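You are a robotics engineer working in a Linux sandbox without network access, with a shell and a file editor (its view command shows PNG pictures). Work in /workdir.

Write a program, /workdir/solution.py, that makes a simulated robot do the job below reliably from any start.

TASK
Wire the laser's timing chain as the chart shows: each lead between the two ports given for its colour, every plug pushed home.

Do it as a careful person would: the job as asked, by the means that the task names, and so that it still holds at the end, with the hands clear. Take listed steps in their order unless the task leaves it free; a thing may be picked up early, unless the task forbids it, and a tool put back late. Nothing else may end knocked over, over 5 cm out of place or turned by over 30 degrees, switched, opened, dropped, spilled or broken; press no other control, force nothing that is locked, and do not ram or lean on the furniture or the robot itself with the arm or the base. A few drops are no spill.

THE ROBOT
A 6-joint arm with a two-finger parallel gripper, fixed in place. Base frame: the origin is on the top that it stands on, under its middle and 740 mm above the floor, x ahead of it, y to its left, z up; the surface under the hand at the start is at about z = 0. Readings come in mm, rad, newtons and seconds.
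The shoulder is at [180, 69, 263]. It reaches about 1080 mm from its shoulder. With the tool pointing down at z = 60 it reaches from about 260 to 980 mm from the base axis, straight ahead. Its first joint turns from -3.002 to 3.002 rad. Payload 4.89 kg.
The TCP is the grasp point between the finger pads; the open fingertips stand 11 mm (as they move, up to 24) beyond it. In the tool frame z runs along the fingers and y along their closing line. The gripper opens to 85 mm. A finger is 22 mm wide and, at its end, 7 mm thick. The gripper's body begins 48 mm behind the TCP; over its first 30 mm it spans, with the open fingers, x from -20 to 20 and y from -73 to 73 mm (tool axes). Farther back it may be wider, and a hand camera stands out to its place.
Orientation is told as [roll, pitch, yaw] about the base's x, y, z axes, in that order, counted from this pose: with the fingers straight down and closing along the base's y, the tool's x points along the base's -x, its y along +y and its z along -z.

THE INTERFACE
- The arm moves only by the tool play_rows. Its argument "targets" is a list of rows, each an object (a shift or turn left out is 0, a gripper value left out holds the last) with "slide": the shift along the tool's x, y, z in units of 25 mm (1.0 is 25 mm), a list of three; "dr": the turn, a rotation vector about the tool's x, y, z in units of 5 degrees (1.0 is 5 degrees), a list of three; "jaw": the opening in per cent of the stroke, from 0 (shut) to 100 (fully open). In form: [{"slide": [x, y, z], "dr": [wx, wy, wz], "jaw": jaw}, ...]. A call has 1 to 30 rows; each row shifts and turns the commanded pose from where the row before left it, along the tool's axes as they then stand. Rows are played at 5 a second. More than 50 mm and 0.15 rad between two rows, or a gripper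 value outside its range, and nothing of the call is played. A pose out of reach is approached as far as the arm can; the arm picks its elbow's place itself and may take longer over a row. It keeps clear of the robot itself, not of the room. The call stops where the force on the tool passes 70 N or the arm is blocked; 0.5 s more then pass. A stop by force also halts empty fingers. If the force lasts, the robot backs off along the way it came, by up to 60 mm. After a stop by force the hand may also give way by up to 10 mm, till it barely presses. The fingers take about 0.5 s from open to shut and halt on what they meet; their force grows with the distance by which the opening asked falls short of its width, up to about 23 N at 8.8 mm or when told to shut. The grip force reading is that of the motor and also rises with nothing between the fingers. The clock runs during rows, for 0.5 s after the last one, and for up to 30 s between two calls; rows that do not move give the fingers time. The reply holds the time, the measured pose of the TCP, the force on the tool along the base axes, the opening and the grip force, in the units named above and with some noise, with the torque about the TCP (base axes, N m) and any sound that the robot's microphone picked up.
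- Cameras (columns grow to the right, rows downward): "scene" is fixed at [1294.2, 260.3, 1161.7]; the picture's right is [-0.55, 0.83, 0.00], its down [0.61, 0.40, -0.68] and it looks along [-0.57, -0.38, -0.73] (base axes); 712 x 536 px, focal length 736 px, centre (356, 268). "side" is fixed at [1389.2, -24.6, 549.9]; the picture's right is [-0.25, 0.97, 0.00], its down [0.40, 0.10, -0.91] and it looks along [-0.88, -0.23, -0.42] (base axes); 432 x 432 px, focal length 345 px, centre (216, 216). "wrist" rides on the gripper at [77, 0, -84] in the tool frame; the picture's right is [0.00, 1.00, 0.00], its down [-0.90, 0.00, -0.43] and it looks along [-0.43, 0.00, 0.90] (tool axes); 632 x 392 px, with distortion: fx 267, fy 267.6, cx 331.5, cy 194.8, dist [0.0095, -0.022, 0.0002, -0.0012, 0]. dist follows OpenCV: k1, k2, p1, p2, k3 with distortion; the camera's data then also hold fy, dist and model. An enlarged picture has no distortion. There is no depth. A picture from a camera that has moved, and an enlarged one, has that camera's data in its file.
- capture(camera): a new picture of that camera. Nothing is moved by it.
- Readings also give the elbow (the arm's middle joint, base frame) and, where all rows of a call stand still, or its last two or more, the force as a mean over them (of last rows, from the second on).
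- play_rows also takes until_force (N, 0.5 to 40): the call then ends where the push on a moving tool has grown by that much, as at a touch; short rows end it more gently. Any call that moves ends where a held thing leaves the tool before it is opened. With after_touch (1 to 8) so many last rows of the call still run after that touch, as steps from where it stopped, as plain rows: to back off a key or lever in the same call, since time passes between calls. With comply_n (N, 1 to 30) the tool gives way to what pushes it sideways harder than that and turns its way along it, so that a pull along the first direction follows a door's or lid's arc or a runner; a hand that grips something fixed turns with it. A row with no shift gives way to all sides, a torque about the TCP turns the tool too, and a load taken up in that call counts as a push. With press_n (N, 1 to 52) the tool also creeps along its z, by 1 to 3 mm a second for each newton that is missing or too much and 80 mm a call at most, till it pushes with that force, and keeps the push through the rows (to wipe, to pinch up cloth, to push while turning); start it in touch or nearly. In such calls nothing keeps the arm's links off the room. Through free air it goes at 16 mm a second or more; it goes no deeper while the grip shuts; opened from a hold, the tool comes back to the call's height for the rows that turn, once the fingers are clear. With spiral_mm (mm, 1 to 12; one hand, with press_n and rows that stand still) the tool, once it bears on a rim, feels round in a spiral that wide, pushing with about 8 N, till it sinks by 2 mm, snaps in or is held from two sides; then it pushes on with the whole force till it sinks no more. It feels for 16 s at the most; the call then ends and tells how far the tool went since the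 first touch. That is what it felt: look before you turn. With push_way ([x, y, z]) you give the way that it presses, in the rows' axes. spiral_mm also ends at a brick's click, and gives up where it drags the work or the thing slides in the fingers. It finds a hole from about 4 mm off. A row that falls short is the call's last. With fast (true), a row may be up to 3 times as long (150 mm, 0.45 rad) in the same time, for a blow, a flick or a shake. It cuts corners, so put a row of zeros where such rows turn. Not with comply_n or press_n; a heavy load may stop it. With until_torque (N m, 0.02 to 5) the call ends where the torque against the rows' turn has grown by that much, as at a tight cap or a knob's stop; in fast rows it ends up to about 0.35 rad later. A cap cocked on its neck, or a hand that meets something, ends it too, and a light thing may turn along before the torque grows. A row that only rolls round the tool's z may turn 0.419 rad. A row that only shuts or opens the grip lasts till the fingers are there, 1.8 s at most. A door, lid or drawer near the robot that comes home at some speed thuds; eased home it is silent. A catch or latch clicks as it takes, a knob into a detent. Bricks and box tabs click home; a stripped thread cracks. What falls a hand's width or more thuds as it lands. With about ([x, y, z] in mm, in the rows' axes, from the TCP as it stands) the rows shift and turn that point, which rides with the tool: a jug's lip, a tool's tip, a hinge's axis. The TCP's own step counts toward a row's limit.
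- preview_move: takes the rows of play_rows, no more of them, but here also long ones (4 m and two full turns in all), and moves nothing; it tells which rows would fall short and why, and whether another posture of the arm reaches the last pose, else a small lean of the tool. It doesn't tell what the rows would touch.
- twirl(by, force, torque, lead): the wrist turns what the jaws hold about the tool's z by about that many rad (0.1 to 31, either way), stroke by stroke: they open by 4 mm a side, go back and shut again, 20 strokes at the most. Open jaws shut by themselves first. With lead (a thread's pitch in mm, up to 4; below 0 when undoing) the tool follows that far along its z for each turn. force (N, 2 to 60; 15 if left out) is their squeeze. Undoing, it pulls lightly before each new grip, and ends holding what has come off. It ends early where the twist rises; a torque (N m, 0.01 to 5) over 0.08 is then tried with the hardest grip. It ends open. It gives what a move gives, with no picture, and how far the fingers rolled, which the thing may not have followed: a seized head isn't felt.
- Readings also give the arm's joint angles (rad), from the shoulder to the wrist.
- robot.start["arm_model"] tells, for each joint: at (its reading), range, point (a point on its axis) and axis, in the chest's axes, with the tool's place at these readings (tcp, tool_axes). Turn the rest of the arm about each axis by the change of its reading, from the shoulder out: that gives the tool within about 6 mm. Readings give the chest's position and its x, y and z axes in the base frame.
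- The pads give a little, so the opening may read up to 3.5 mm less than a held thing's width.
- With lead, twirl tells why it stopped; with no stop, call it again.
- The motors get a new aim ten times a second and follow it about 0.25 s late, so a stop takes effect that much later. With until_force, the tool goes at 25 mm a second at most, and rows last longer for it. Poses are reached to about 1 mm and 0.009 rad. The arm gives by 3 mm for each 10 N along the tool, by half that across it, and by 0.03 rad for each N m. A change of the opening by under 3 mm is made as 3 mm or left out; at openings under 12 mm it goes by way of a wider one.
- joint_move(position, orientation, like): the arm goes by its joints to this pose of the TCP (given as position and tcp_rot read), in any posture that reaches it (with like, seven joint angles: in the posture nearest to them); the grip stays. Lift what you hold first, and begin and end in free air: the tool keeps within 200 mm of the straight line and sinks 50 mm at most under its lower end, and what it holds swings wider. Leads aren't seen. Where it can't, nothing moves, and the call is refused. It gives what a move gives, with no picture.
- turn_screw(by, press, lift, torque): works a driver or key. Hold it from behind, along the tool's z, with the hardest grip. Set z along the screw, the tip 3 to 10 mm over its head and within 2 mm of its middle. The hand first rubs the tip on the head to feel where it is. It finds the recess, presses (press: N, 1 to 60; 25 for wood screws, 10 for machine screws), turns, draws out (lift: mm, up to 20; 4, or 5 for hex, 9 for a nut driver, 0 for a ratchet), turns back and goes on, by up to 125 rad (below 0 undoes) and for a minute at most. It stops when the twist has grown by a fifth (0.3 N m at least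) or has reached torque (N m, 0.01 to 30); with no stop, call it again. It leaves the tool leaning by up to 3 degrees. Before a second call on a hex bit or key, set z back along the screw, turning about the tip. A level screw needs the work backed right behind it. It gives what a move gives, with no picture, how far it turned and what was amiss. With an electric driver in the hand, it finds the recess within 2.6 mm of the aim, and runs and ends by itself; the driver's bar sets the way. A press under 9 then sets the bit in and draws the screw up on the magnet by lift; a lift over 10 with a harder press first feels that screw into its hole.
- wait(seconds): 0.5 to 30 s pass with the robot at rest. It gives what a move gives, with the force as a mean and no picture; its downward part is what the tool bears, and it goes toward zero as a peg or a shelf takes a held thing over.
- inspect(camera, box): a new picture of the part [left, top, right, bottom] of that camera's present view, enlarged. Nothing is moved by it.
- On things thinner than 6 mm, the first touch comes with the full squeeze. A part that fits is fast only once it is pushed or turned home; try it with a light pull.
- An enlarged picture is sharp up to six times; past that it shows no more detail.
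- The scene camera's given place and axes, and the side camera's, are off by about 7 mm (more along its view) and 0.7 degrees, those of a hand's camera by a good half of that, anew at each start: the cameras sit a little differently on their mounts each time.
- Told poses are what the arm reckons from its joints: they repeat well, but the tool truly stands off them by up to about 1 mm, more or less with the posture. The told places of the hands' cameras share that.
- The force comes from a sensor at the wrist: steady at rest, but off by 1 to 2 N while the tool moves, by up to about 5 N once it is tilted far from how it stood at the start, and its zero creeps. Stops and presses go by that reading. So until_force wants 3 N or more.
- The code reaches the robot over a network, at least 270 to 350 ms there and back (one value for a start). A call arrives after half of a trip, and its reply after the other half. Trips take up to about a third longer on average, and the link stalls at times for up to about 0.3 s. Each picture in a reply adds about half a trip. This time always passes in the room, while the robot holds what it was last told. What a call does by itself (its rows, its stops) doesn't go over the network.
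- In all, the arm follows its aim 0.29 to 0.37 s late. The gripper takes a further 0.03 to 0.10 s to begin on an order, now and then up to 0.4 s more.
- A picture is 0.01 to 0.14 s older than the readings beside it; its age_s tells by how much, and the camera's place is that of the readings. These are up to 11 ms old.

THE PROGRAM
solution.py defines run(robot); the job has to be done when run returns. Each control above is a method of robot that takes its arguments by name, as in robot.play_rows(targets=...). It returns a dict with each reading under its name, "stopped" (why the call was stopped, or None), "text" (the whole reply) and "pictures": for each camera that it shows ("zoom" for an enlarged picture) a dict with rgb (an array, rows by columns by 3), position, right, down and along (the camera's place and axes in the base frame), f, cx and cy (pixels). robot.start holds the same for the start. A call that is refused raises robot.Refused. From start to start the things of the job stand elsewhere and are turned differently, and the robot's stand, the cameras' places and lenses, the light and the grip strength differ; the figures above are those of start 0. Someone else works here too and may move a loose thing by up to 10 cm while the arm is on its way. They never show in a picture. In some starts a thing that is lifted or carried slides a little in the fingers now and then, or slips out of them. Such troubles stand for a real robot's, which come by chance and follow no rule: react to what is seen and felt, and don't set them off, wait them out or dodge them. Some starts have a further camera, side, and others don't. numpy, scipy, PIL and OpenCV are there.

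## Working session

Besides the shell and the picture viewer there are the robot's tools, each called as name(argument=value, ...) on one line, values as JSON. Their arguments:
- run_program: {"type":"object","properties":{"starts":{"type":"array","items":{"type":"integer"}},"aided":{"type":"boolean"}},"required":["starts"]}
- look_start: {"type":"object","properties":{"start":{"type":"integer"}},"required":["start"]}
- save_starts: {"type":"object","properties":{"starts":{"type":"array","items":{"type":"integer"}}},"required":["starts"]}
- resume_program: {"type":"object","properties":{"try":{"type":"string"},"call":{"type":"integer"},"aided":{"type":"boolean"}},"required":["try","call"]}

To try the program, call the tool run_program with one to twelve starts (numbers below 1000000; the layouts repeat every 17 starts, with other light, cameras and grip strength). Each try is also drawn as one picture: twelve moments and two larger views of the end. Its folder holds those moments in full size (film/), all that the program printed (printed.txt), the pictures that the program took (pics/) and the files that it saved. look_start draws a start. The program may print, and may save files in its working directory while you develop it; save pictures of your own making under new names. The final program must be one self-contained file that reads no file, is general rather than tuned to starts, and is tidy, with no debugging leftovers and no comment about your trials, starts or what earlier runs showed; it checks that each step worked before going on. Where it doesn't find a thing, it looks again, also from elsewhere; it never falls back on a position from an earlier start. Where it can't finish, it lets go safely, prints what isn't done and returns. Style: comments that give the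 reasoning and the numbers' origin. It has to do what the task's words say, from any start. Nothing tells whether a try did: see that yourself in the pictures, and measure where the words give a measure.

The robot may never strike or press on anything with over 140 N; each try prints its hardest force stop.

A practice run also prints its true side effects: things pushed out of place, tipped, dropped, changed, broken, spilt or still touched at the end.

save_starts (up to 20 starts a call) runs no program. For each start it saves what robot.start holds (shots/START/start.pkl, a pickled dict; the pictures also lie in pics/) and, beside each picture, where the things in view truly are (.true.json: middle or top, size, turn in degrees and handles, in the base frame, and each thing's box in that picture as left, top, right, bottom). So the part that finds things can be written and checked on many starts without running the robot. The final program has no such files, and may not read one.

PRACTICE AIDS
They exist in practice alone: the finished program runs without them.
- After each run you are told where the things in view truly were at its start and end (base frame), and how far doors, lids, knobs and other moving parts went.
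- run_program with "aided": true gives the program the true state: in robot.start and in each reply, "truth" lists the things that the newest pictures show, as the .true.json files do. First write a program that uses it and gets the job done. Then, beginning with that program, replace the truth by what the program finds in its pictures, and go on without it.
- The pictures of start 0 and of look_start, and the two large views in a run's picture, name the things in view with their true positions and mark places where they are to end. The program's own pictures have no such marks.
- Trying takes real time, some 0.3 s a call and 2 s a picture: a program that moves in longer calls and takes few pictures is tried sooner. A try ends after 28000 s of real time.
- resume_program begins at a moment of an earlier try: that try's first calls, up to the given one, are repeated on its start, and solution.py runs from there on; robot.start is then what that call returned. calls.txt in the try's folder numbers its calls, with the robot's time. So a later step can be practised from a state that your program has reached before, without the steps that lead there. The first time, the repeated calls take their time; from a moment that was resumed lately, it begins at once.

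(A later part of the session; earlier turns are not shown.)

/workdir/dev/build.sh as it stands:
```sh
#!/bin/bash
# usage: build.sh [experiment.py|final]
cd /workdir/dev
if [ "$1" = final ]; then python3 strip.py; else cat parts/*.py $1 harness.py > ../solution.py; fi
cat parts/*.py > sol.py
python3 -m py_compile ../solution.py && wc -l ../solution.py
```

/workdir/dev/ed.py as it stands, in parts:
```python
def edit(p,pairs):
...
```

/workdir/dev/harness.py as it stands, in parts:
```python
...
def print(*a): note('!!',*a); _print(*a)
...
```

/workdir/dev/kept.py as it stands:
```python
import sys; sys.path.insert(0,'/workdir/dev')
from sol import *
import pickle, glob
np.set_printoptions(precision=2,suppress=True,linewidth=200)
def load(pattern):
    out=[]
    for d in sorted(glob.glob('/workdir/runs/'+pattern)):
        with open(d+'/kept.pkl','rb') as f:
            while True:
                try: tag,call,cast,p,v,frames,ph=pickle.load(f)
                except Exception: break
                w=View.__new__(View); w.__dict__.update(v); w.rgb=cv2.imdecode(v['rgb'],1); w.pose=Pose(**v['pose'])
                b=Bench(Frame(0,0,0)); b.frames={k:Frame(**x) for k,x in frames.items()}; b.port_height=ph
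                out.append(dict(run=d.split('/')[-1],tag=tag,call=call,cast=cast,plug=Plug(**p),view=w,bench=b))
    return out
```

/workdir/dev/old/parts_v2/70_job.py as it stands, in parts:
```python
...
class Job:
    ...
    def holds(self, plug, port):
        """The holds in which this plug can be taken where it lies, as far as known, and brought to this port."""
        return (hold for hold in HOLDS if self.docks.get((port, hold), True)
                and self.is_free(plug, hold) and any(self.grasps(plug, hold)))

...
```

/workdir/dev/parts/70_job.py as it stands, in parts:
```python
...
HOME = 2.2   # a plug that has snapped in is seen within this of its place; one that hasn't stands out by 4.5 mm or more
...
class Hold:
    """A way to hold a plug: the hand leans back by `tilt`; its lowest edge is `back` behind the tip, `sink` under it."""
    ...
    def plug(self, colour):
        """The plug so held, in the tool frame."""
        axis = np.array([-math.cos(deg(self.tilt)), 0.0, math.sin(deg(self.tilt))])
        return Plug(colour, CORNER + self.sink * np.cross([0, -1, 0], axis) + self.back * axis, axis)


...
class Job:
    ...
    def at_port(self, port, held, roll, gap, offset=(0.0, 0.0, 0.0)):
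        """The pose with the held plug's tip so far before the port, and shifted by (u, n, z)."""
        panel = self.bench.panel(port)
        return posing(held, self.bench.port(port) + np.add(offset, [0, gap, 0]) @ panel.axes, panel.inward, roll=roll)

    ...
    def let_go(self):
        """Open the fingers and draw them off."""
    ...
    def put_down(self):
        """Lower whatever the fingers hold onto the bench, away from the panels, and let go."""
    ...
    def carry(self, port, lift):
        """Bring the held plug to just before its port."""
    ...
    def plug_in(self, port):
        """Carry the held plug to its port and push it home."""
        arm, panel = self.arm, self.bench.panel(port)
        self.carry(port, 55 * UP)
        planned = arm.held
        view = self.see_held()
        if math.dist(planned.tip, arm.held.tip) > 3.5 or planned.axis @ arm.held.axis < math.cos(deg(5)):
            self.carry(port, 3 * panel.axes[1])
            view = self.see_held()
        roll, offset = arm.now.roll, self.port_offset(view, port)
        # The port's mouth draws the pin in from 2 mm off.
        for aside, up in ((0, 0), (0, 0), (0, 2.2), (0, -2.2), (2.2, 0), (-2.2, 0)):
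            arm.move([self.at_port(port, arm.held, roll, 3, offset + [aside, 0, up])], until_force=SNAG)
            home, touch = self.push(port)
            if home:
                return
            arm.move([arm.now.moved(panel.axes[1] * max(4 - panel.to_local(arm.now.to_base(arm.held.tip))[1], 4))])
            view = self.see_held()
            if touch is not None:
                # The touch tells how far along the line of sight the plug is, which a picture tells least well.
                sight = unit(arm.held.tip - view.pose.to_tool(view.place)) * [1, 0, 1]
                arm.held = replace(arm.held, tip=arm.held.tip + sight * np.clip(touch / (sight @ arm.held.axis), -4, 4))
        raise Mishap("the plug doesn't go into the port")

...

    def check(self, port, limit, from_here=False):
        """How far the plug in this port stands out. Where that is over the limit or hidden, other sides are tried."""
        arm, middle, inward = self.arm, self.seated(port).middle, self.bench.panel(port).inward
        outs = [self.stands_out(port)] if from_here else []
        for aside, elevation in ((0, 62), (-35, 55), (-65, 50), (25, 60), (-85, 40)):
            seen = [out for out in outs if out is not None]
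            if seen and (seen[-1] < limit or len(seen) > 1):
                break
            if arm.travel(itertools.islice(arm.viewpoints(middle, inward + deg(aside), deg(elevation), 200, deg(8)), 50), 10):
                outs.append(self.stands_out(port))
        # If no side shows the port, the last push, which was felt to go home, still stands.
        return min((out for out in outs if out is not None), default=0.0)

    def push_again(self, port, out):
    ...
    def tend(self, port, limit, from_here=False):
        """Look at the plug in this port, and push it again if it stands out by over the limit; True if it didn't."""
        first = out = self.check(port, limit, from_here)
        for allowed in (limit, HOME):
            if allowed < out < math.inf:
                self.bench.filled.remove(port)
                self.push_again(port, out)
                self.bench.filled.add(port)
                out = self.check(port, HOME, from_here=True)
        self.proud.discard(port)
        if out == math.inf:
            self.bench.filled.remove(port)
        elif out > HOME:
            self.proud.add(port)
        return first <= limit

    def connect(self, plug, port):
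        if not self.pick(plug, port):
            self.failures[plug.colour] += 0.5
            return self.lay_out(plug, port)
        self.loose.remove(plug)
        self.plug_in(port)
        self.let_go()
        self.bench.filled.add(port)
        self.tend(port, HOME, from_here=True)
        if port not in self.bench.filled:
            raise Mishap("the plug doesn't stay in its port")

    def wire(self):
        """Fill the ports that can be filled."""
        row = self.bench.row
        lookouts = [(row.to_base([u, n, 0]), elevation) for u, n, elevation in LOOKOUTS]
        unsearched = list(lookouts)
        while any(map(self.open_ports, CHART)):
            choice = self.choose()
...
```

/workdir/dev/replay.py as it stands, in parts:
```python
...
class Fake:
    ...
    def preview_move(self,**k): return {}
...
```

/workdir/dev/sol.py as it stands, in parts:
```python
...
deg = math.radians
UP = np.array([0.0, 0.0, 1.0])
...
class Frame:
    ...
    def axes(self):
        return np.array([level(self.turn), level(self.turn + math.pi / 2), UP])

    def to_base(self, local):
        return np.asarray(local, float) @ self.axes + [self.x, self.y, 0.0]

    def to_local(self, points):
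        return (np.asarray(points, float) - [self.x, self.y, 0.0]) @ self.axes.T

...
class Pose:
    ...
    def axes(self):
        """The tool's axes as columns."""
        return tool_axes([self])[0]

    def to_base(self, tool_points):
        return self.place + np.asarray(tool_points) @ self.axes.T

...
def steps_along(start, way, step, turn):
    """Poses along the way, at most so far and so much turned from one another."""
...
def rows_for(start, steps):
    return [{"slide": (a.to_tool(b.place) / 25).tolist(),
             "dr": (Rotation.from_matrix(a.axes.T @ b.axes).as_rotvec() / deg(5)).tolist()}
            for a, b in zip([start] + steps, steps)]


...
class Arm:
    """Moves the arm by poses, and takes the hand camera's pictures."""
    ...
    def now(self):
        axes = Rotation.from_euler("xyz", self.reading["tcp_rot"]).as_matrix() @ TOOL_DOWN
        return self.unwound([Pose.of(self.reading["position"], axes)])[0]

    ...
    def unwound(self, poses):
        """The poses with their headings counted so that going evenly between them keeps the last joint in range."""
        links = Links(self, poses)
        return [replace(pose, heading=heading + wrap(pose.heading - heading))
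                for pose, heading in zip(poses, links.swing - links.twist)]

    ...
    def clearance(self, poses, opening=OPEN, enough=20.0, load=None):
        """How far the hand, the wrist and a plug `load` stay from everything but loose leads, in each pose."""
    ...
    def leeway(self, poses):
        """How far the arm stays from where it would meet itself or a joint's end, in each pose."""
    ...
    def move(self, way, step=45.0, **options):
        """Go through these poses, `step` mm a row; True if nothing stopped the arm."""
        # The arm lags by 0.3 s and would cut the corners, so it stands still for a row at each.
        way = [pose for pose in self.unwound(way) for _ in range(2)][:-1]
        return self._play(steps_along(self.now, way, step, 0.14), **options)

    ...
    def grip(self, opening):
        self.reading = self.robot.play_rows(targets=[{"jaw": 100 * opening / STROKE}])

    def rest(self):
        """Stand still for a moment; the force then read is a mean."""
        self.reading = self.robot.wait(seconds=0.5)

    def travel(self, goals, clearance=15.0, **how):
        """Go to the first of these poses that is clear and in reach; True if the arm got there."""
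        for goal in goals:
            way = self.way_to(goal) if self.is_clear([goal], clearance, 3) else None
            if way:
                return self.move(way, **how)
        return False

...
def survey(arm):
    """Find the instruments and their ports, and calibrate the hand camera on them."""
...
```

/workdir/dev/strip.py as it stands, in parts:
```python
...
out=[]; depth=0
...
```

```bash
cd /workdir; grep -h "push False" runs/02[2-9]*/notes.txt runs/030*/notes.txt | cut -c1-260 | tail -40; echo; grep -h "push True" runs/030*/notes.txt | shuf -n 12 --random-source=solution.py | cut -c1-220; grep -c "push True" runs/02[2-9]*/notes.txt runs/030*/notes.txt | awk -F: '{s+=$2} END {print s}'
```

```text
[135]   push False 2.6/0 1.4/0 -0.1/-0 -2.9/0 -3.6/2 -4.3/4 -5.3/7 -6.6/11 -6.6/14 -7.1/16 -7.6/18 -8.2/22 -14.1/17 [-1. 17. -1.]
[154]   push False 8.2/0 6.8/0 5.2/0 2.9/0 1.2/0 -0.2/1 -1.9/2 -3.3/4 -4.1/6 -4.3/11 -4.7/16 -5.0/19 -5.9/23 -6.4/24 -6.5/28 [ 3. 28.  3.]
[169]   push False 4.0/0 2.5/-0 0.6/1 -0.6/2 -1.9/3 -2.1/7 -2.6/10 -3.1/14 -3.6/18 -3.9/23 -4.1/28 [ 0. 28.  3.]
[183]   push False -0.3/0 -1.8/0 -3.4/2 -4.2/4 -5.2/6 -6.0/10 -6.2/13 -6.9/17 -7.4/21 -7.6/25 [ 1. 25.  2.]
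[198]   push False 1.8/0 0.5/0 -0.6/2 -1.7/4 -2.8/6 -3.0/9 -3.7/13 -3.9/17 -4.7/21 -4.9/24 -5.4/29 [-1. 29.  2.]
[212]   push False -0.3/0 -1.6/0 -2.9/1 -4.6/4 -5.5/6 -6.0/11 -6.1/14 -6.6/19 -6.9/23 -7.1/24 [ 1. 24.  4.]
[314]   push False 2.1/0 0.7/0 -0.8/0 -3.0/-0 -4.1/-1 -5.4/1 -7.0/3 -7.6/5 -8.5/8 -8.9/13 -9.1/17 -9.5/21 -9.8/24 [ 0. 24.  2.]
[331]   push False 4.8/0 3.3/0 1.9/0 -0.4/0 -1.7/0 -3.4/2 -4.3/4 -5.3/7 -5.8/11 -6.1/15 -6.1/18 -6.8/22 -7.5/26 [ 1. 26.  2.]
[347]   push False 4.9/0 3.5/-1 1.4/-0 -0.0/-0 -0.9/3 -2.4/5 -3.0/7 -3.7/11 -4.1/15 -4.8/19 -4.9/23 -5.4/28 [ 1. 28.  1.]
[151]   push False 2.6/0 0.3/0 -0.6/0 -2.9/0 -3.7/0 -6.3/0 -6.9/2 -7.9/4 -8.9/6 -10.6/8 -11.2/12 -11.7/15 -12.0/18 -15.5/12 [-3. 12.  0.]
[271]   push False 3.0/0 1.0/0 -0.3/0 -1.6/0 -2.5/3 -2.7/7 -3.2/9 -4.5/11 -7.1/8 -9.2/6 -10.6/6 -12.6/7 -13.4/7 -15.1/10 [-1. 10. -3.]
[524]   push False -5.6/0 -5.7/5 -6.0/9 -7.5/9 -8.9/10 -9.0/13 -9.1/17 -9.1/24 -9.2/28 -9.2/32 [-5. 32.  6.]
[263]   push False -4.3/0 -4.3/4 -4.2/9 -4.3/13 -8.3/10 -8.7/12 -8.7/16 -8.8/20 -8.8/27 -8.8/30 [-5. 30.  7.]
[353]   push False 2.8/0 2.1/0 0.3/0 -0.6/5 -0.5/9 -0.5/12 [ 0. 12.  5.]
[540]   push False 3.0/0 1.1/-0 0.3/0 -1.1/3 -2.4/5 -3.6/7 -4.1/10 -5.1/12 -7.9/9 -9.2/9 -9.3/12 -10.3/16 -11.8/16 -12.6/17 -13.8/20 [-1. 20. -3.]

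[423]   push True 3.4/0 0.8/-0 -0.0/-0 -1.1/1 -2.6/3 -4.0/6 -4.6/7 -5.2/10 -6.3/13 -9.3/10 -10.6/10 -10.6/14 [-2. 14.  3.]
[66]   push True 2.9/0 1.1/-0 0.0/1 -1.4/3 -2.2/4 -2.9/6 -3.9/8 -4.4/10 -5.1/13 -8.5/12 -9.6/10 -9.6/15 [-0. 15.  1.]
[394]   push True 2.4/0 1.1/0 -0.9/1 -1.6/3 -2.7/5 -4.1/7 -5.2/11 -5.6/13 -9.0/9 -10.0/10 -10.1/14 [ 1. 14.  3.]
[327]   push True 3.1/0 1.7/0 0.3/0 -1.5/1 -2.8/3 -3.7/6 -4.7/7 -5.7/11 -6.3/14 -8.9/10 -10.5/11 -10.5/17 [ 0. 17.  4.]
[371]   push True 2.7/0 1.2/-0 -0.5/0 -1.8/2 -2.3/4 -3.7/6 -4.6/9 -5.0/12 -5.6/14 -6.1/18 -10.3/14 -10.2/16 [-2. 16.  1.]
[400]   push True 3.0/0 1.1/0 -0.4/1 -2.2/4 -3.0/6 -4.5/8 -5.0/11 -6.2/14 -8.8/9 -10.0/11 -10.1/16 [-3. 16.  3.]
[503]   push True 3.0/0 1.1/0 0.1/2 -1.2/3 -1.9/5 -3.4/7 -4.6/10 -5.0/12 -5.6/15 -9.3/9 -9.7/13 -10.0/19 [ 3. 19.  1.]
[70]   push True 3.1/0 1.4/-0 0.2/0 -1.3/2 -2.1/4 -2.9/6 -3.9/8 -4.4/10 -5.1/12 -5.9/15 -9.6/9 -9.7/13 -9.7/18 [-2. 18.  2.]
[485]   push True 4.0/0 1.9/0 0.4/0 -1.1/2 -1.8/4 -3.7/7 -4.2/10 -5.1/12 -8.2/9 -9.5/9 -9.5/15 [ 0. 15.  2.]
[339]   push True 3.4/0 2.5/-0 -0.0/0 -1.4/-0 -2.5/3 -3.4/6 -4.7/8 -5.3/10 -6.5/14 -9.4/11 -10.8/11 -10.9/16 [-1. 16.  2.]
[165]   push True 2.5/0 1.3/0 -1.3/0 -2.1/2 -3.1/4 -3.6/5 -4.3/8 -5.4/9 -5.9/11 -6.6/14 -10.5/11 -11.0/11 -11.0/15 [-3. 15.  2.]
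[163]   push True 3.4/0 1.0/-0 -0.4/0 -1.0/1 -1.7/3 -3.2/4 -4.0/7 -5.5/8 -6.1/11 -6.2/13 -10.2/11 -10.8/11 -10.8/14 [-0. 14.  2.]
513
```

```bash
cd /workdir; cat dev/parts/30_ports.py dev/parts/60_survey.py
```

```text
# ---------------------------------------------------------------------------------- instruments and ports

# The row of instruments as coarse patches of colour: (u's, n's, z's, RGB) in the frame of the delay generator.
ROW_PATCHES = [
    (range(190, 330, 45), [-40, -100], [128], (90, 90, 95)),      # laser driver: top, front
    (range(190, 330, 45), [10], [60], (38, 40, 45)),
    (range(-105, 106, 35), [-15, -50], [104], (215, 215, 205)),   # delay generator: top, front
    (range(-105, 106, 35), [0], [25, 60], (165, 165, 152)),
    (range(-255, -150, 25), [-15, -50], [104], (120, 155, 130)),  # gate unit: top, front
    (range(-255, -150, 25), [0], [25, 60], (70, 100, 82)),
    (range(-480, -300, 35), [-15, -50], [144], (150, 160, 178)),  # oscilloscope: top, front, screen
    (range(-480, -300, 35), [0], [25], (135, 142, 155)),
    (range(-410, -300, 35), [0], [104], (30, 33, 38)),
    (range(-450, 130, 50), [40, 150], [0], (110, 115, 120)),      # the bench before them
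]


def tones(rgb):
    """Lightness, greenness and warmth in logarithms: exposure and colour cast only add constants to them."""
    red, green, blue = np.moveaxis(np.log(np.asarray(rgb, np.float32) + 8), -1, 0)
    return np.stack([(red + green + blue) / 3, green - (red + blue) / 2, red - blue], -1)


def guess_row(view):
    """The row's frame, to a few cm, from a fixed camera's picture, and how well it matches (1 at best)."""
    points = np.concatenate([grid(u, n, z) for u, n, z, _ in ROW_PATCHES]).astype(float)
    wanted = tones([rgb for u, n, z, rgb in ROW_PATCHES for _ in grid(u, n, z)])
    wanted = unit((wanted - wanted.mean(0)).T).T
    image = tones(blur(view.rgb, 1.5))

    def match(frames):
        x, y, cos, sin = frames[:, :1], frames[:, 1:2], np.cos(frames[:, 2:]), np.sin(frames[:, 2:])
        u, n, z = points.T
        seen = sample(image, view.project(np.stack([x + cos * u - sin * n, y + sin * u + cos * n, 0 * x + z], -1)))
        seen -= seen.mean(1, keepdims=True)
        return ((seen * wanted).sum(1) / (np.linalg.norm(seen, axis=1) + 1e-3)).mean(1)

    # Try the gate unit's green top at each of the greenest places within the arm's reach, in every turn.
    places = grid(np.arange(-700, 1100, 20.0), np.arange(-1100, 1100, 20.0), [INSTRUMENTS["gate unit"][2]])
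    pixels = view.project(places)
    green = np.where(view.shows(pixels), sample(blur(image[..., 1], 6.0), pixels), -1)
    places = places[np.argsort(-green)[:300]]
    tried = [np.column_stack([places[:, :2] - Frame(0, 0, turn).to_base([-205, -30, 0])[:2], np.full(300, turn)])
             for turn in np.radians(np.arange(-180, 180, 5))]
    best = np.concatenate(tried)[np.concatenate([match(frames) for frames in tried]).argmax()]
    near = best + grid(np.arange(-30, 31, 5), np.arange(-30, 31, 5), np.radians(np.arange(-6, 7, 1.5)))
    score = match(near)
    return Frame(*near[np.argsort(-score)[:20]].mean(0)), score.max()


def find_rings(view, frame, u_range, z_range):
    """Pixels of what looks like a port on this part of a panel's plane, the best first, with their scores."""
    step = 0.5
    us, zs = np.arange(u_range[0] - 7, u_range[1] + 7.1, step), np.arange(z_range[0] - 7, z_range[1] + 7.1, step)
    pixels = view.project(frame.to_base(grid(us, [0.0], zs))).reshape(len(us), len(zs), 2)
    light = sample(np.log(blur(view.rgb.mean(2), 0.7) + 10), pixels)
    radius = np.hypot(*np.mgrid[-14:15, -14:15]) * step
    inside = (radius <= 6.6).astype(np.float32)  # what lies outside the ring differs from panel to panel
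    wanted = blur(radius > HOLE_RADIUS, 1.5)
    wanted = (wanted - (wanted * inside).sum() / inside.sum()) * inside
    mean, square = (cv2.filter2D(v, -1, inside / inside.sum()) for v in (light, light * light))
    # The constant keeps faint mottling from scoring like a hole.
    spread = np.sqrt(np.maximum(square - mean * mean, 0) + 0.05 ** 2)
    score = cv2.filter2D(light, -1, wanted / np.linalg.norm(wanted)) / (spread * math.sqrt(inside.sum()))
    score[~view.shows(pixels, 2)] = 0
    score, pixels = score[14:-14, 14:-14], pixels[14:-14, 14:-14]
    return [(pixels[i, j], score[i, j]) for i, j in peaks(score, 0.7, 8)]


def centre_ring(view, frame, pixel):
    """The exact pixel of a port's middle, from the edges of its hole and ring; None if they don't fit."""
    ray, normal = view.ray(pixel), frame.axes[1]
    middle = view.place - ray * frame.to_local(view.place)[1] / (ray @ normal)
    light = np.log(blur(view.rgb.mean(2), max(0.6, 0.15 * view.scale(middle))) + 10)
    angles = np.linspace(0, math.tau, 48, endpoint=False)
    spokes = np.outer(np.cos(angles), frame.axes[0]) + np.outer(np.sin(angles), UP)
    for reach in (1.5, 0.8):
        offsets = np.linspace(-reach, reach, 41)
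        rows, misses = [], []
        for index, (radius, sign) in enumerate([(HOLE_RADIUS, 1), (RING_RADIUS, -1)]):
            profile = sample(light, view.project(middle + spokes[:, None] * (radius + offsets)[:, None]))
            slope = sign * np.gradient(profile, offsets, axis=1)
            best = slope.argmax(1)
            clear = (best > 0) & (best < 40) & (slope.max(1) > 0.08)
            # Unknowns: the middle's shift, and each edge's radius, which blur changes a little.
            rows.append(np.column_stack([np.cos(angles), np.sin(angles), np.tile(np.eye(2)[index], (48, 1))])[clear])
            misses.append(offsets[best][clear])
        rows, misses = np.concatenate(rows), np.concatenate(misses)
        if len(rows) < 36:
            return None
        fit = least_squares(lambda x: np.append(rows @ x - misses, x[2:]), np.zeros(4), loss="cauchy", f_scale=0.15)
        middle = middle + fit.x[0] * frame.axes[0] + fit.x[1] * UP
    return view.project(middle) if (np.abs(fit.fun[:-2]) < 0.3).sum() >= 36 else None


class Bench:
    """The instruments: where their ports are, and what room they leave to the arm."""

    def __init__(self, row):
        self.frames = {name: row.shifted(spec[0]) for name, spec in INSTRUMENTS.items()}
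        self.owner = {port: name for name, spec in INSTRUMENTS.items() for port in spec[3]}
        self.port_height = PORT_HEIGHT
        self.filled = set()  # the ports that have their plugs

    @property
    def row(self):
        return self.frames["delay generator"]

    def panel(self, port):
        return self.frames[self.owner[port]]

    def port(self, port):
        return self.panel(port).to_base([INSTRUMENTS[self.owner[port]][3][port], 0.0, self.port_height])

    def see_port(self, view, port, within):
        """The pixel of that port, sought so many mm around where it should be, or None."""
        panel = self.panel(port)
        u, _, z = panel.to_local(self.port(port))
        for pixel, _ in find_rings(view, panel, (u - within, u + within), (z - within, z + within))[:2]:
            pixel = centre_ring(view, panel, pixel)
            if pixel is not None:
                return pixel
        return None

    def fit_row(self, view):
        """Shift and turn the row so that its pattern of ports lies on the rings in a wide picture."""
        rings = find_rings(view, self.row, (-520, 200), (-20, 100))[:60]
        if len(rings) < 5:
            return False
        spots = view.at_height(np.array([pixel for pixel, _ in rings]), PORT_HEIGHT)
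        us = np.array([middle + u for name, (middle, _, _, ports, _) in INSTRUMENTS.items()
                       for u in ports.values() if name != "laser driver"])
        best, best_score = None, 4.0  # five ports at least: fewer could be shifted along the row by a port
        for (a, b), (ua, ub) in itertools.product(itertools.permutations(spots, 2), itertools.combinations(us, 2)):
            if not 80 < ua - ub < 280 or abs(math.dist(a, b) / (ua - ub) - 1) > 0.04:
                continue
            turn = math.atan2(a[1] - b[1], a[0] - b[0])
            frame = Frame(*((a + b) / 2 - level(turn) * (ua + ub) / 2)[:2], turn)
            if abs(wrap(turn - self.row.turn)) > deg(15) or math.hypot(frame.x - self.row.x, frame.y - self.row.y) > 110:
                continue
            miss = np.linalg.norm(frame.to_base(grid(us, [0], [PORT_HEIGHT]))[:, None] - spots, axis=2).min(1)
            score = np.maximum(1 - (miss / 8) ** 2, 0).sum()
            if score > best_score:
                best, best_score = frame, score
        if best is not None:
            self.frames = Bench(best).frames
        return best is not None

    def fit_instrument(self, view, name):
        """Place an instrument, which may stand out of line, by its pattern of ports in a wide picture."""
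        frame, us = self.frames[name], list(INSTRUMENTS[name][3].values())
        rings = find_rings(view, frame, (-170, 170), (-50, 100))[:30]
        spots = np.array([view.at_height(pixel, self.port_height) for pixel, _ in rings])
        scores = np.array([score for _, score in rings])
        best, best_score = None, 0.7 * (len(us) - 0.5)  # all of its ports have to be there
        for a, b in itertools.permutations(spots, 2):
            turn = math.atan2(a[1] - b[1], a[0] - b[0])
            found = Frame(*((a + b) / 2 - level(turn) * (us[0] + us[-1]) / 2)[:2], turn)
            u, n, _ = frame.to_local([found.x, found.y, 0])
            if abs(math.dist(a, b) / (us[0] - us[-1]) - 1) > 0.05 or abs(wrap(turn - frame.turn)) > deg(35) \
                    or abs(u) > 110 or abs(n) > 110:
                continue
            miss = np.linalg.norm(found.to_base(grid(us, [0], [self.port_height]))[:, None] - spots, axis=2)
            # Among equally good patterns, take the one nearest to the instrument's place in the row.
            score = (scores * (miss < 4)).max(1).sum() - math.hypot(u, n) / 1000
            if score > best_score:
                best, best_score = found, score
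        if best is not None:
            self.frames[name] = best
        return best is not None

    def adjust(self, sightings):
        """Fit the instruments' frames and the hand camera's error to (view, port, pixel) sightings.

        Returns that error and each sighting's miss in mm.
        """
        views = list({id(view): view for view, _, _ in sightings}.values())
        # Each instrument is counted from the row's frame, so one that isn't seen yet moves with the row.
        others = [name for name in self.frames if self.frames[name] is not self.row]
        start = np.concatenate([np.zeros(6), [PORT_HEIGHT, self.row.x, self.row.y, self.row.turn]] + [
            [*self.row.to_local([f.x, f.y, 0])[:2], f.turn - self.row.turn] for f in map(self.frames.get, others)])
        # The camera's error is told as about 0.4 degrees and 4 mm, and more along its view.
        spread = np.concatenate([[deg(0.4)] * 3, [4.0, 4.0, 10.0], [0.5, 20.0, 20.0, deg(5)]] + [[15.0, 15.0, deg(5)]] * 3)

        def misses(x):
            for view in views:
                view.correct(x[:6])
            self.port_height, row = x[6], Frame(*x[7:10])
            self.frames["delay generator"] = row
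            for name, (u, n, turn) in zip(others, x[10:].reshape(-1, 3)):
                self.frames[name] = Frame(*row.to_base([u, n, 0])[:2], row.turn + turn)
            ports = {port: self.port(port) for port in self.owner}
            return np.array([(view.project(ports[port]) - pixel) / view.scale(ports[port])
                             for view, port, pixel in sightings])

        fit = least_squares(lambda x: np.append(misses(x).ravel() / 0.3, (x - start) / spread), start,
                            x_scale=spread, loss="soft_l1", f_scale=2.0)
        return fit.x[:6], np.linalg.norm(misses(fit.x), axis=1)

    def distance(self, points, enough=200.0):
        """Each point's distance from the instruments, their knobs and plugs, and the chart, or `enough` if more."""
        shape, points = np.shape(points)[:-1], np.reshape(points, (-1, 3))
        # The chart's lower edge is 85 mm behind the panels and 165 mm up; it leans back by over 30 degrees.
        _, n, z = self.row.to_local(points).T
        least = np.minimum(np.maximum(n + 80, (n + 80) * math.cos(deg(30)) + (z - 165) * math.sin(deg(30))), enough)
        for name, (_, width, height, ports, knobs) in INSTRUMENTS.items():
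            boxes = [([0, -INSTRUMENT_DEPTH / 2, 0], [width / 2, INSTRUMENT_DEPTH / 2, height])]
            boxes += [([u, 0, z], [KNOB_RADIUS, KNOB_LENGTH, KNOB_RADIUS]) for u, z in knobs]
            boxes += [([ports[port], 0, PORT_HEIGHT], [PLUG_RADIUS, BOOT_END - PIN_END, PLUG_RADIUS])
                      for port in self.filled & ports.keys()]
            local = self.frames[name].to_local(points)
            near = (np.abs(local[:, 0]) < width / 2 + enough) & (local[:, 1] < BOOT_END + enough) & (z < height + enough)
            for box in boxes if near.any() else ():
                least[near] = np.minimum(least[near], from_box(local[near], *box))
        return least.reshape(shape)

# --------------------------------------------------------------------------------------------- the survey

class Unfinished(Exception):
    """The job can't be carried on."""


def around(point, radius):
    return point + grid(*[[-radius, radius]] * 3)


def survey(arm):
    """Find the instruments and their ports, and calibrate the hand camera on them."""
    robot = arm.robot
    guesses = [guess_row(View(picture)) for name, picture in robot.start["pictures"].items() if name != "wrist"]
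    for row, _ in sorted(guesses, key=lambda guess: -guess[1]):
        bench = arm.bench = Bench(row)
        # Stay far off at first: this guess may be 50 mm out.
        for u, elevation in ((-80, 38), (-20, 46), (-140, 42)):
            target = row.to_base([u, 0, PORT_HEIGHT])
            if arm.travel([arm.viewpoint(target, row.inward - deg(aside), deg(elevation), 330) for aside in (0, 15, 30)],
                          clearance=70, jaw=STROKE) \
                    and bench.fit_row(arm.look(row.to_base(grid([u - 220, u + 220], [0], [0, 80])))):
                break
        else:
            continue
        break
    else:
        raise Unfinished("the instruments were not found")

    for name in ("oscilloscope", "gate unit", "laser driver"):
        frame = bench.frames[name]
        target = frame.to_base([0, 10, PORT_HEIGHT])
        for aside, elevation, distance in ((0, 45, 280), (-25, 42, 290), (-45, 38, 310), (-15, 55, 330), (15, 50, 300)):
            if arm.travel([arm.viewpoint(target, frame.inward + deg(aside), deg(elevation), distance)], clearance=60) \
                    and bench.fit_instrument(arm.look(frame.to_base(grid([-120, 120], [-30, 60], [PORT_HEIGHT]))), name):
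                break
        else:
            raise Unfinished(f"the {name}'s ports were not found")

    # Views from different sides and heights tell the camera's error apart from the ports' places.
    # (ports, turn from straight on, elevation, distance)
    stations = [(("LAMP", "Q-SWITCH"), -25, 35, 220), (("LAMP", "Q-SWITCH"), 35, 35, 220),
                (("A", "B", "C", "D", "E"), 35, 38, 250), (("A", "B", "C", "D", "E"), 0, 60, 250),
                (("A", "B", "C", "D", "E"), -40, 30, 240), (("D", "E", "GATE", "MONITOR"), 0, 38, 210),
                (("GATE", "MONITOR"), -40, 32, 200), (("CH 1", "CH 2", "TRIG"), -50, 28, 270),
                (("CH 1", "CH 2", "TRIG"), -10, 50, 240)]
    sightings = []

    def sight(ports, aside, elevation, distance):
        places = np.array([bench.port(port) for port in ports])
        if arm.travel(arm.viewpoints(places.mean(0), bench.panel(ports[0]).inward + deg(aside), deg(elevation), distance), 25):
            view = arm.look([around(place, 20) for place in places])
            pixels = {port: bench.see_port(view, port, 15) for port in ports}
            sightings.extend((view, port, pixel) for port, pixel in pixels.items() if pixel is not None)

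    for count, station in enumerate(stations):
        sight(*station)
        if count > 2 and sightings:
            arm.camera_error, _ = bench.adjust(sightings)
    for aside, elevation in ((-20, 45), (10, 42), (-35, 40), (None, None)):
        arm.camera_error, misses = bench.adjust(sightings)
        good = [port for (_, port, _), miss in zip(sightings, misses) if miss < 1.5]
        unsure = [ports for _, _, _, ports, _ in INSTRUMENTS.values() if sum(good.count(port) > 1 for port in ports) < 2]
        if not unsure:
            return bench
        if aside is None:
            raise Unfinished(f"the ports {[port for ports in unsure for port in ports]} were not seen well")
        for ports in unsure:
            sight(tuple(ports), aside, elevation, 240)
```

```bash
cd /workdir/dev; cat exp_l7.py | head -60; echo ------; cat scan7.py | head -70; echo -----; cat replay.py; ls ../runs | grep -E "start(7|24|41|347|364|177)$"
```

```text
import re
def run(robot):
    arm = Arm(robot); bench = survey(arm); job = Job(arm, bench); arm.grip(13)
    port='TRIG'; print(bench.port(port), math.degrees(bench.panel(port).turn))
    held=Hold(20,38,DEEP).plug('red')
    start=job.at_port(port,held,deg(-50),20,(170,40,60))
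    print(arm.travel([start],5))
    for tilt in (4,8,12,16,20,24,28):
        line=''
        for roll in (-35,-45,-50,-55,-60,-65,-70,-75):
            held=Hold(tilt,38,DEEP).plug('red')
            gaps=np.arange(-30,20,0.5); ps=[job.at_port(port,held,deg(roll),g) for g in gaps]
            c=arm.clearance(ps,14); l=arm.leeway(ps)
            lo=gaps[np.argmax(c>=0)]; hi=gaps[::-1][np.argmax(l[::-1]>=0)]
            way=arm.unwound([job.at_port(port,held,deg(roll),-30,(120,0,0)),job.at_port(port,held,deg(roll),-30)])
            steps=steps_along(arm.now,way,60,0.3)+arm.unwound([job.at_port(port,held,deg(roll),20)])
            t=robot.preview_move(targets=rows_for(arm.now,steps))['text']
            m=re.search(r'row (\d+): ([^;]*); short by ([\d.]+) mm',t)
            real='all' if not m else ('%.0f'%(20-float(m[3])) if int(m[1])==len(steps) else 'r%d'%(int(m[1])-len(steps)))
            line+='%-16s'%('%.0f..%.0f|%s'%(lo,hi,real))
        print('%3d'%tilt,line)
------
import sys
from sol import *
import body4, body
from body import unit as U
x=np.load('bodyx.npy')
def ik(p,R,sh=1,wr=1,el=1):
    along=R[...,2]; W=p-along*242.0
    piv=np.array([60,0,263.]); X,Y=(W-piv)[...,0],(W-piv)[...,1]
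    a=np.arcsin(np.minimum(134/np.hypot(X,Y),1)); q1=np.arctan2(Y,X)-(a if sh>0 else np.pi-a)
    fwd=np.stack([np.cos(q1),np.sin(q1),0*q1],-1); side=np.stack([-np.sin(q1),np.cos(q1),0*q1],-1)
    inward=wr*U(np.cross(side,along)); P5=W+100*inward; P4=P5-127*side
    r=((P4-piv)*fwd).sum(-1); h=(P4-piv)[...,2]; d=np.hypot(r,h)
    a=np.arctan2(h,r)+el*np.arccos(np.clip((425**2+d*d-392**2)/(2*425*d),-1,1))
    E=piv+7*side+425*(np.cos(a)[...,None]*fwd+np.sin(a)[...,None]*UP)
    return dict(W=W,q1=q1,side=side,inward=inward,P5=P5,P4=P4,E=E,d=d,along=along,piv=piv,p=p,R=R)
LAY={2:(51,-355,0),7:(96,-261,0),4:(-145,-286,-45),8:(101,-386,0),11:(48,-431,0)}
L=int(sys.argv[1]); port=sys.argv[2]; tx,ty,t=LAY[L]; b=Bench(Frame(tx,ty,deg(t)).shifted(445)); H=hand_points(16)
f=b.panel(port)
for back in (39,44,50):
  print('back',back)
  for tilt in (0,3,6,9,12,16,20,27,35):
    line=''
    for roll in (0,-15,-30,-45,-55,-65,-75,-85):
        held=Hold(tilt,back,DEEP).plug('red'); ps=[posing(held,b.port(port)+f.axes[1]*g,f.inward,roll=deg(roll)) for g in(-9,2)]
        P=np.array([p.place for p in ps]); R=np.array([p.axes for p in ps]); pts=ps[0].to_base(H)
        hc=min(b.distance(pts).min(),pts[H[:,2]<-13,2].min()); best=None
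        for sh,wr in ((1,1),(1,-1),(-1,1),(-1,-1)):
            k=ik(P,R,sh,wr,sh); tn,T=body4.terms(x,k); T=T.min(0)
            balls=np.concatenate([k['W'],k['P5'],k['P4']]); bc=min(b.distance(balls).min(),balls[:,2].min())-55
            s=min(T.min(),bc)
            if best is None or s>best[0]+3: best=(s,sh,wr,tn[T.argmin()] if T.min()<bc else 'ball')
        line+='%-21s'%('%d/%d %s%s%s'%(hc,best[0],'+-'[best[1]<0],'+-'[best[2]<0],best[3][:8]) if hc>-3 else '.')
    print('%3d'%tilt,line)
-----
"""offline job state at a call of a run"""
from kept import *
import sol, logs
sol.note=lambda *a: print(*a); sol.keep=lambda *a: None
class Fake:
    class Refused(Exception): pass
    def preview_move(self,**k): return {}
def state(run,call):
    L=logs.read(run); R=Fake(); R.start=L[0][2]
    arm=Arm(R); arm.reading=next(rep for n,kw,rep in L[call::-1] if isinstance(rep,dict) and 'position' in rep)
    ks=[k for k in load(run) if k['tag']=='down' and k['call']<=call]
    arm.bench=ks[-1]['bench']; job=Job(arm,arm.bench); job.cast=ks[-1]['cast']; job.plan_order(); arm.bench.filled=set(ks[-1]['view'].filled)
    for k in ks[-6:]:
        v=k['view']; v.leads=mark_leads(v,job.cast,{COLOURS[p] for p in v.filled}); job.views.insert(0,v)
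    v=job.views[0]; job.recent=[v]
    found=[p for p in find_plugs(v,job.bench,job.cast) if p.score>0.7 and not job.is_seated(p)]
    for plug in found:
        plug.cable=trace_cable(plug,job.cast); plug.under=lying_across(plug,[plug.at(COLLAR_END+2),plug.at(BOOT_END)]+[p for p,_ in plug.cable])
    job.loose=found
    return job
def first_state(run):
    L=logs.read(run); R=Fake(); R.start=L[0][2]; arm=Arm(R)
    ks=[k for k in load(run) if k['tag']=='down'][:4]
    arm.bench=ks[0]['bench']; job=Job(arm,arm.bench); job.cast=ks[0]['cast']
    arm.travel=lambda *a,**k: True; R.inspect=lambda **k: {'pictures':{'zoom':None}}
    V=sol.View
    for k in ks:
        sol.View=lambda *a: k['view']; job.look_down(UP)
    sol.View=V; n=sol.note; sol.note=lambda *a: None; job.plan_order(); sol.note=n
    return job
024_start7
026_start7
```

```bash
cd /workdir/dev; cat ../runs/026_start7/printed.txt; cat ../runs/024_start7/printed.txt | tail -3; ls ../runs/024_start7 ../runs/024_start7/film ../shots/7 ../shots/7/pics; python3 -c "
import json,glob
for f in glob.glob('../shots/7/pics/*scene*.true.json'):
    d=json.load(open(f)); 
    for t in (d if isinstance(d,list) else d.get('things',d)): print(str(t)[:230])
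" | head -30
```

```text
[  96.46 -260.64   38.94] -11.414067913474529
True
  4 19..2|-1        19..4|0         19..6|1         19..6|2         19..5|4         19..4|4         -30..6|5        -30..8|6        
  8 11..-4|-7       11..-0|-5       11..1|-3        11..0|-3        11..0|-2        11..0|0         -30..0|1        -30..3|3        
 12 3..-8|-11       3..-6|-11       3..-4|-10       3..-4|-8        3..-5|-7        3..-5|-5        -30..-4|-2      -30..-2|0       
 16 -5..-14|-18     -5..-10|-16     -5..-9|-16      -5..-10|-14     -5..-10|-11     -5..-10|-10     -30..-10|-8     -30..-7|-5      
 20 -14..20|r-1     -14..-16|-24    -14..-14|-23    -14..-15|-20    -14..-15|-18    -14..-16|-15    -30..-15|-14    -30..-12|-10    
 24 -18..20|r-1     -18..-27|-30    -18..-20|-29    -18..-20|-26    -18..-20|-24    -18..-20|-21    -30..-20|-19    -30..-18|-16    
 28 -18..20|r-1     -18..20|r-1     -18..20|r-1     -18..-26|r-1    -18..-26|-30    -18..-26|-27    -30..-26|-25    -30..-24|-22    
real 31 s, cpu 8 s
orange lead to CH 1: the fingers shut to 3.2 mm
Not done: no plug in TRIG.
real 702 s, cpu 58 s
../runs/024_start7:
calls.txt
film
film.png
kept.pkl
log.pkl
notes.txt
printed.txt
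solution.py

../runs/024_start7/film:
00_0s.png
01_36s.png
02_60s.png
03_99s.png
04_144s.png
05_214s.png
06_276s.png
07_402s.png
08_573s.png
09_749s.png
10_842s.png
11_959s.png

../shots/7:
pics
start.pkl

../shots/7/pics:
000_scene.json
000_scene.png
000_scene.true.json
000_side.json
000_side.png
000_side.true.json
000_wrist.json
000_wrist.png
000_wrist.true.json
{'name': 'green lead', 'centre': [838.0, -11.0, 3.0], 'corners': [[705.0, 17.0, 6.0], [703.0, -26.0, 6.0], [955.0, -33.0, 2.0], [956.0, 1.0, 2.0]], 'top_z': 6.0, 'box': [194, 396, 332, 520]}
{'name': 'green plug', 'centre': [681.0, 18.0, 7.0], 'size': [13.0, 13.0, 52.0], 'yaw': -82.0, 'tilt': 90, 'foot_top_z': [0.0, 13.0], 'box': [330, 394, 354, 416]}
{'name': 'green plug', 'centre': [679.0, -25.0, 7.0], 'size': [13.0, 13.0, 52.0], 'yaw': 77.0, 'tilt': 90, 'foot_top_z': [0.0, 13.0], 'box': [314, 378, 338, 398]}
{'name': 'white lead', 'centre': [245.0, -24.0, 3.0], 'corners': [[363.0, 52.0, 6.0], [130.0, -56.0, 2.0], [146.0, -86.0, 2.0], [374.0, 8.0, 7.0]], 'top_z': 7.0, 'box': [451, 208, 502, 305]}
{'name': 'white plug', 'centre': [386.0, 59.0, 7.0], 'size': [13.0, 13.0, 52.0], 'yaw': -79.0, 'tilt': 90, 'foot_top_z': [0.0, 13.0], 'box': [462, 304, 475, 326]}
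{'name': 'white plug', 'centre': [396.0, 17.0, 7.0], 'size': [13.0, 13.0, 52.0], 'yaw': 107.0, 'tilt': 89, 'foot_top_z': [-1.0, 14.0], 'box': [443, 294, 453, 317]}
{'name': 'red lead', 'centre': [622.0, -248.0, 3.0], 'corners': [[492.0, -213.0, 6.0], [483.0, -256.0, 6.0], [738.0, -278.0, 2.0], [741.0, -247.0, 2.0]], 'top_z': 6.0, 'box': [211, 251, 329, 334]}
{'name': 'red plug', 'centre': [468.0, -211.0, 7.0], 'size': [13.0, 13.0, 52.0], 'yaw': 78.0, 'tilt': 90, 'foot_top_z': [0.0, 13.0], 'box': [327, 253, 348, 268]}
{'name': 'red plug', 'centre': [459.0, -253.0, 7.0], 'size': [13.0, 13.0, 52.0], 'yaw': 34.0, 'tilt': 90, 'foot_top_z': [0.0, 13.0], 'box': [317, 239, 337, 253]}
{'name': 'orange lead', 'centre': [317.0, -2.0, 4.0], 'corners': [[218.0, 68.0, 3.0], [206.0, 40.0, 2.0], [426.0, -81.0, 6.0], [448.0, -42.0, 6.0]], 'top_z': 7.0, 'box': [401, 256, 524, 304]}
{'name': 'orange plug', 'centre': [471.0, -51.0, 6.0], 'size': [13.0, 13.0, 52.0], 'yaw': -113.0, 'tilt': 90, 'foot_top_z': [-1.0, 14.0], 'box': [383, 302, 408, 313]}
{'name': 'orange plug', 'centre': [449.0, -89.0, 7.0], 'size': [13.0, 13.0, 52.0], 'yaw': -112.0, 'tilt': 90, 'foot_top_z': [0.0, 13.0], 'box': [376, 283, 401, 295]}
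{'name': 'yellow lead', 'centre': [815.0, -228.0, 3.0], 'corners': [[682.0, -195.0, 6.0], [680.0, -244.0, 7.0], [932.0, -254.0, 2.0], [933.0, -221.0, 2.0]], 'top_z': 7.0, 'box': [128, 313, 262, 413]}
{'name': 'yellow plug', 'centre': [658.0, -193.0, 7.0], 'size': [13.0, 13.0, 52.0], 'yaw': -53.0, 'tilt': 90, 'foot_top_z': [0.0, 13.0], 'box': [261, 314, 285, 331]}
{'name': 'yellow plug', 'centre': [656.0, -246.0, 7.0], 'size': [13.0, 13.0, 52.0], 'yaw': 114.0, 'tilt': 89, 'foot_top_z': [0.0, 14.0], 'box': [245, 296, 266, 315]}
{'name': 'blue lead', 'centre': [236.0, -205.0, 3.0], 'corners': [[122.0, -175.0, 2.0], [118.0, -208.0, 2.0], [368.0, -242.0, 6.0], [372.0, -199.0, 6.0]], 'top_z': 6.0, 'box': [363, 174, 460, 237]}
```

View /workdir/runs/024_start7/film.png

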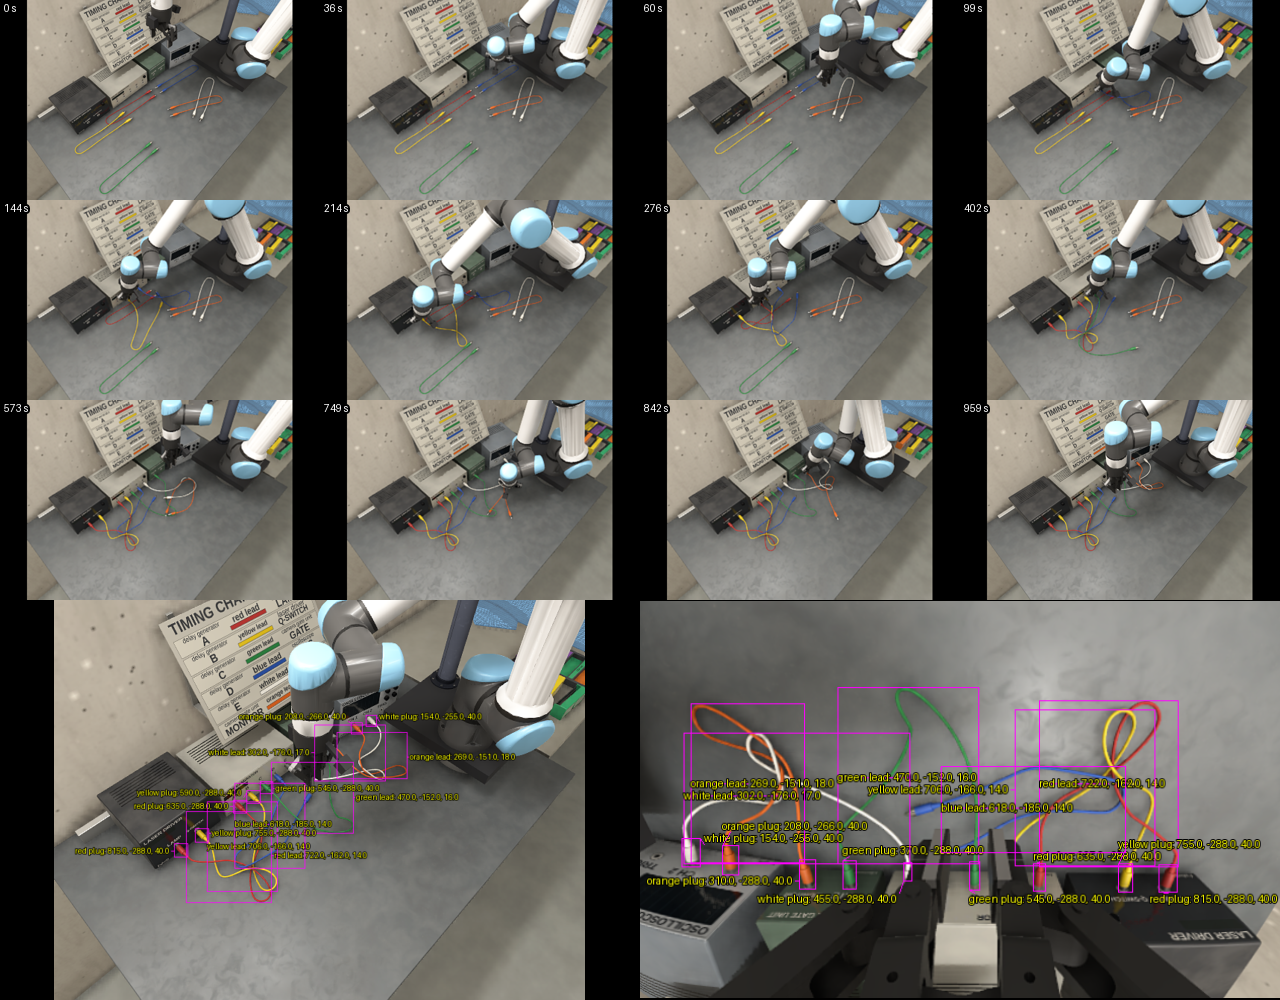

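```bash
cd /workdir/dev; python3 -c "
import json,glob
for f in glob.glob('../shots/7/pics/*scene*.true.json'):
    d=json.load(open(f)); 
    for t in (d if isinstance(d,list) else d.get('things',d)):
        if 'plug' not in t['name'] and 'lead' not in t['name']: print(str(t)[:330])
" | head -30; python3 -c "
import pickle; s=pickle.load(open('../shots/7/start.pkl','rb')); print(s['arm_model']); print(s['text'][:1500])"
```

```text
{'at': [-0.78156, -0.21293, 0.0, 1.90503, 1.69279, 1.57237, -0.78173], 'range': [[-2.96706, 2.96706], [-1.65806, 1.95477], [0.0, 0.0], [0.03491, 2.86234], [-1.15192, 4.76475], [-2.96706, 2.96706], [-3.05433, 3.05433]], 'point': [[60.0, 0.0, 0.0], [157.2, 98.0, 0.0], [157.2, 98.0, 0.0], [1.2, 68.2, 415.4], [277.4, -205.9, 368.0], [366.9, -115.7, 368.0], [437.8, -186.3, 268.1]], 'axis': [[0.0, 0.0, 1.0], [0.7044, 0.7098, 0.0], [0.0, 0.0, 0.0], [0.7044, 0.7098, 0.0], [-0.7044, -0.7098, 0.0], [-0.7098, 0.7044, -0.0007], [-0.0006, -0.0015, -1.0]], 'slides': [False, False, False, False, False, False, False], 'tcp': [437.7, -186.5, 126.0], 'tool_axes': [[-1.0, -0.0002, 0.0006], [-0.0002, 1.0, -0.0015], [-0.0006, -0.0015, -1.0]]}
clock: 0.0
position: [437.8, -186.4, 389.2]
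tcp_rot: [-0.002, 0.0, 0.0]
ft_force: [0.0, 0.0, 0.0]
ft_torque: [0.0, 0.0, 0.0]
grip_width: 85.1
gripper_force: 0.1
joint angles: [-0.782, -0.213, 0.0, 1.904, 1.693, 1.573, -0.782]
elbow: [1.1, 68.0, 677.8]
chest position: [0.0, -0.0, 263.2]
chest axes: [[1.0, 0.0, 0.0], [0.0, 1.0, 0.0], [0.0, 0.0, 1.0]]
```

```bash
cd /workdir/dev; cat ed.py; cp -r parts old/parts_v32b 2>/dev/null
python3 - <<'EOF'
from ed import edit
edit('parts/70_job.py',[
('''    def check(self, port, limit, from_here=False):
        """How far the plug in this port stands out. Where that is over the limit or hidden, other sides are tried."""
''','''    def check(self, port, limit, from_here=False):
        """What `stands_out` tells of this port. Where that is over the limit or hidden, other sides are tried."""
'''),
('''        # If no side shows the port, the last push, which was felt to go home, still stands.
        return min((out for out in outs if out is not None), default=0.0)
''','''        return min((out for out in outs if out is not None), default=None)
'''),
('''        first = out = self.check(port, limit, from_here)
''','''        # If no side shows the port, the last push, which was felt to go home, still stands.
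        first = out = self.check(port, limit, from_here) or 0.0
'''),
('''                out = self.check(port, HOME, from_here=True)
''','''                out = self.check(port, HOME, from_here=True) or 0.0
'''),
('''        self.loose.remove(plug)
        self.plug_in(port)
        self.let_go()
        self.bench.filled.add(port)
        self.tend(port, HOME, from_here=True)
''','''        self.loose.remove(plug)
        self.carry(port, 55 * UP)
        try:
            self.plug_in(port)
        except Mishap:
            # The fingers may have slid off a plug that the port holds.
            self.put_down()
            if self.check(port, HOME) in (None, math.inf):
                raise
        else:
            self.let_go()
        self.bench.filled.add(port)
        self.tend(port, HOME, from_here=True)
'''),
('''        """Carry the held plug to its port and push it home."""
        arm, panel = self.arm, self.bench.panel(port)
        self.carry(port, 55 * UP)
''','''        """Push the held plug home from just before its port."""
        arm, panel = self.arm, self.bench.panel(port)
'''),
])
EOF
cat > exp_l7b.py <<'EOF'
import re
def run(robot):
    arm = Arm(robot); bench = survey(arm); job = Job(arm, bench); arm.grip(13)
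    port='TRIG'; P=bench.panel(port); print(bench.port(port), math.degrees(P.turn), arm.width)
    def pose(tilt,roll,gap,sink=2.4,off=(0,0,0)): return job.at_port(port,Hold(tilt,38,sink).plug('red'),deg(roll),gap,off)
    print(arm.travel([pose(20,-50,20,off=(170,40,60))],5))
    # real limit against the plate
    for sink in (2.4,1.0):
      for tilt in (10,14,18,22):
        line=''
        for roll in (-60,-65,-68,-71):
            gaps=np.arange(-30,20,0.5); ps=[pose(tilt,roll,g,sink) for g in gaps]
            l=arm.leeway(ps); hi=gaps[::-1][np.argmax(l[::-1]>=0)]
            way=arm.unwound([pose(tilt,roll,-30,sink,(120,0,0)),pose(tilt,roll,-30,sink)])
            steps=steps_along(arm.now,way,60,0.3)+arm.unwound([pose(tilt,roll,20,sink)])
            t=robot.preview_move(targets=rows_for(arm.now,steps))['text']
            m=re.search(r'row (\d+): ([^;]*); short by ([\d.]+) mm',t)
            real='all' if not m else ('%.0f'%(20-float(m[3])) if int(m[1])==len(steps) else 'r%d'%(int(m[1])-len(steps)))
            line+='%-12s'%('%.0f|%s'%(hi,real))
        print(sink,'%3d'%tilt,line)
    # touch the panel with the hand's front
    off=(25,0,8)
    print(arm.move([pose(16,-62,15,off=(120,0,30)),pose(16,-62,8,off=(50,0,8))]))
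    for tilt in (16,12,8,20):
        gaps=np.arange(-30,20,0.25); c=arm.clearance([pose(tilt,-62,g,off=off) for g in gaps],14); lo=gaps[np.argmax(c>=0)]
        ok=arm.move([pose(tilt,-62,lo+4,off=(50,0,8)),pose(tilt,-62,lo+4,off=off)],step=10,until_force=5)
        arm.rest(); z=arm.force; out=''
        for g in np.arange(lo+3,lo-9,-1.5):
            arm.reading=robot.play_rows(targets=rows_for(arm.now,arm.unwound([pose(tilt,-62,g,off=off)]))+[{},{}])
            f=(arm.force-z)@P.axes.T; out+=' %.1f/%.0f'%(P.to_local(arm.now.to_base(Hold(tilt,38,2.4).plug('red').tip))[1],f[1])
            if np.linalg.norm(f)>4: break
        print('tilt',tilt,ok,'model',lo,out,f.round(),arm.reading['ft_torque'])
        arm.move([pose(tilt,-62,lo+5,off=(50,0,8))],step=10)
    # touch the bench with the knuckle
    arm.move([pose(18,-68,10,off=(70,0,8))],step=10); arm.rest(); z=arm.force; out=''
    for dz in np.arange(3,-9,-1.5):
        p=pose(18,-68,10,off=(70,0,dz))
        arm.reading=robot.play_rows(targets=rows_for(arm.now,arm.unwound([p]))+[{},{}])
        f=(arm.force-z)@P.axes.T; out+=' %.1f(%.1f)/%.0f'%(dz,arm.clearance([arm.now],13)[0],f[2])
        if np.linalg.norm(f)>4: break
    print('down',out)
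    arm.move([pose(18,-60,20,off=(120,20,50))],step=10)
EOF
./build.sh exp_l7b.py
```

```text
def edit(p,pairs):
    s=open(p).read()
    for a,b in pairs:
        if isinstance(a,tuple):
            i=s.index(a[0]); j=s.index(a[1],i); s=s[:i]+b+s[j:]
        else:
            assert s.count(a)==1,(s.count(a),a); s=s.replace(a,b)
    open(p,'w').write(s)
1910 ../solution.py
```

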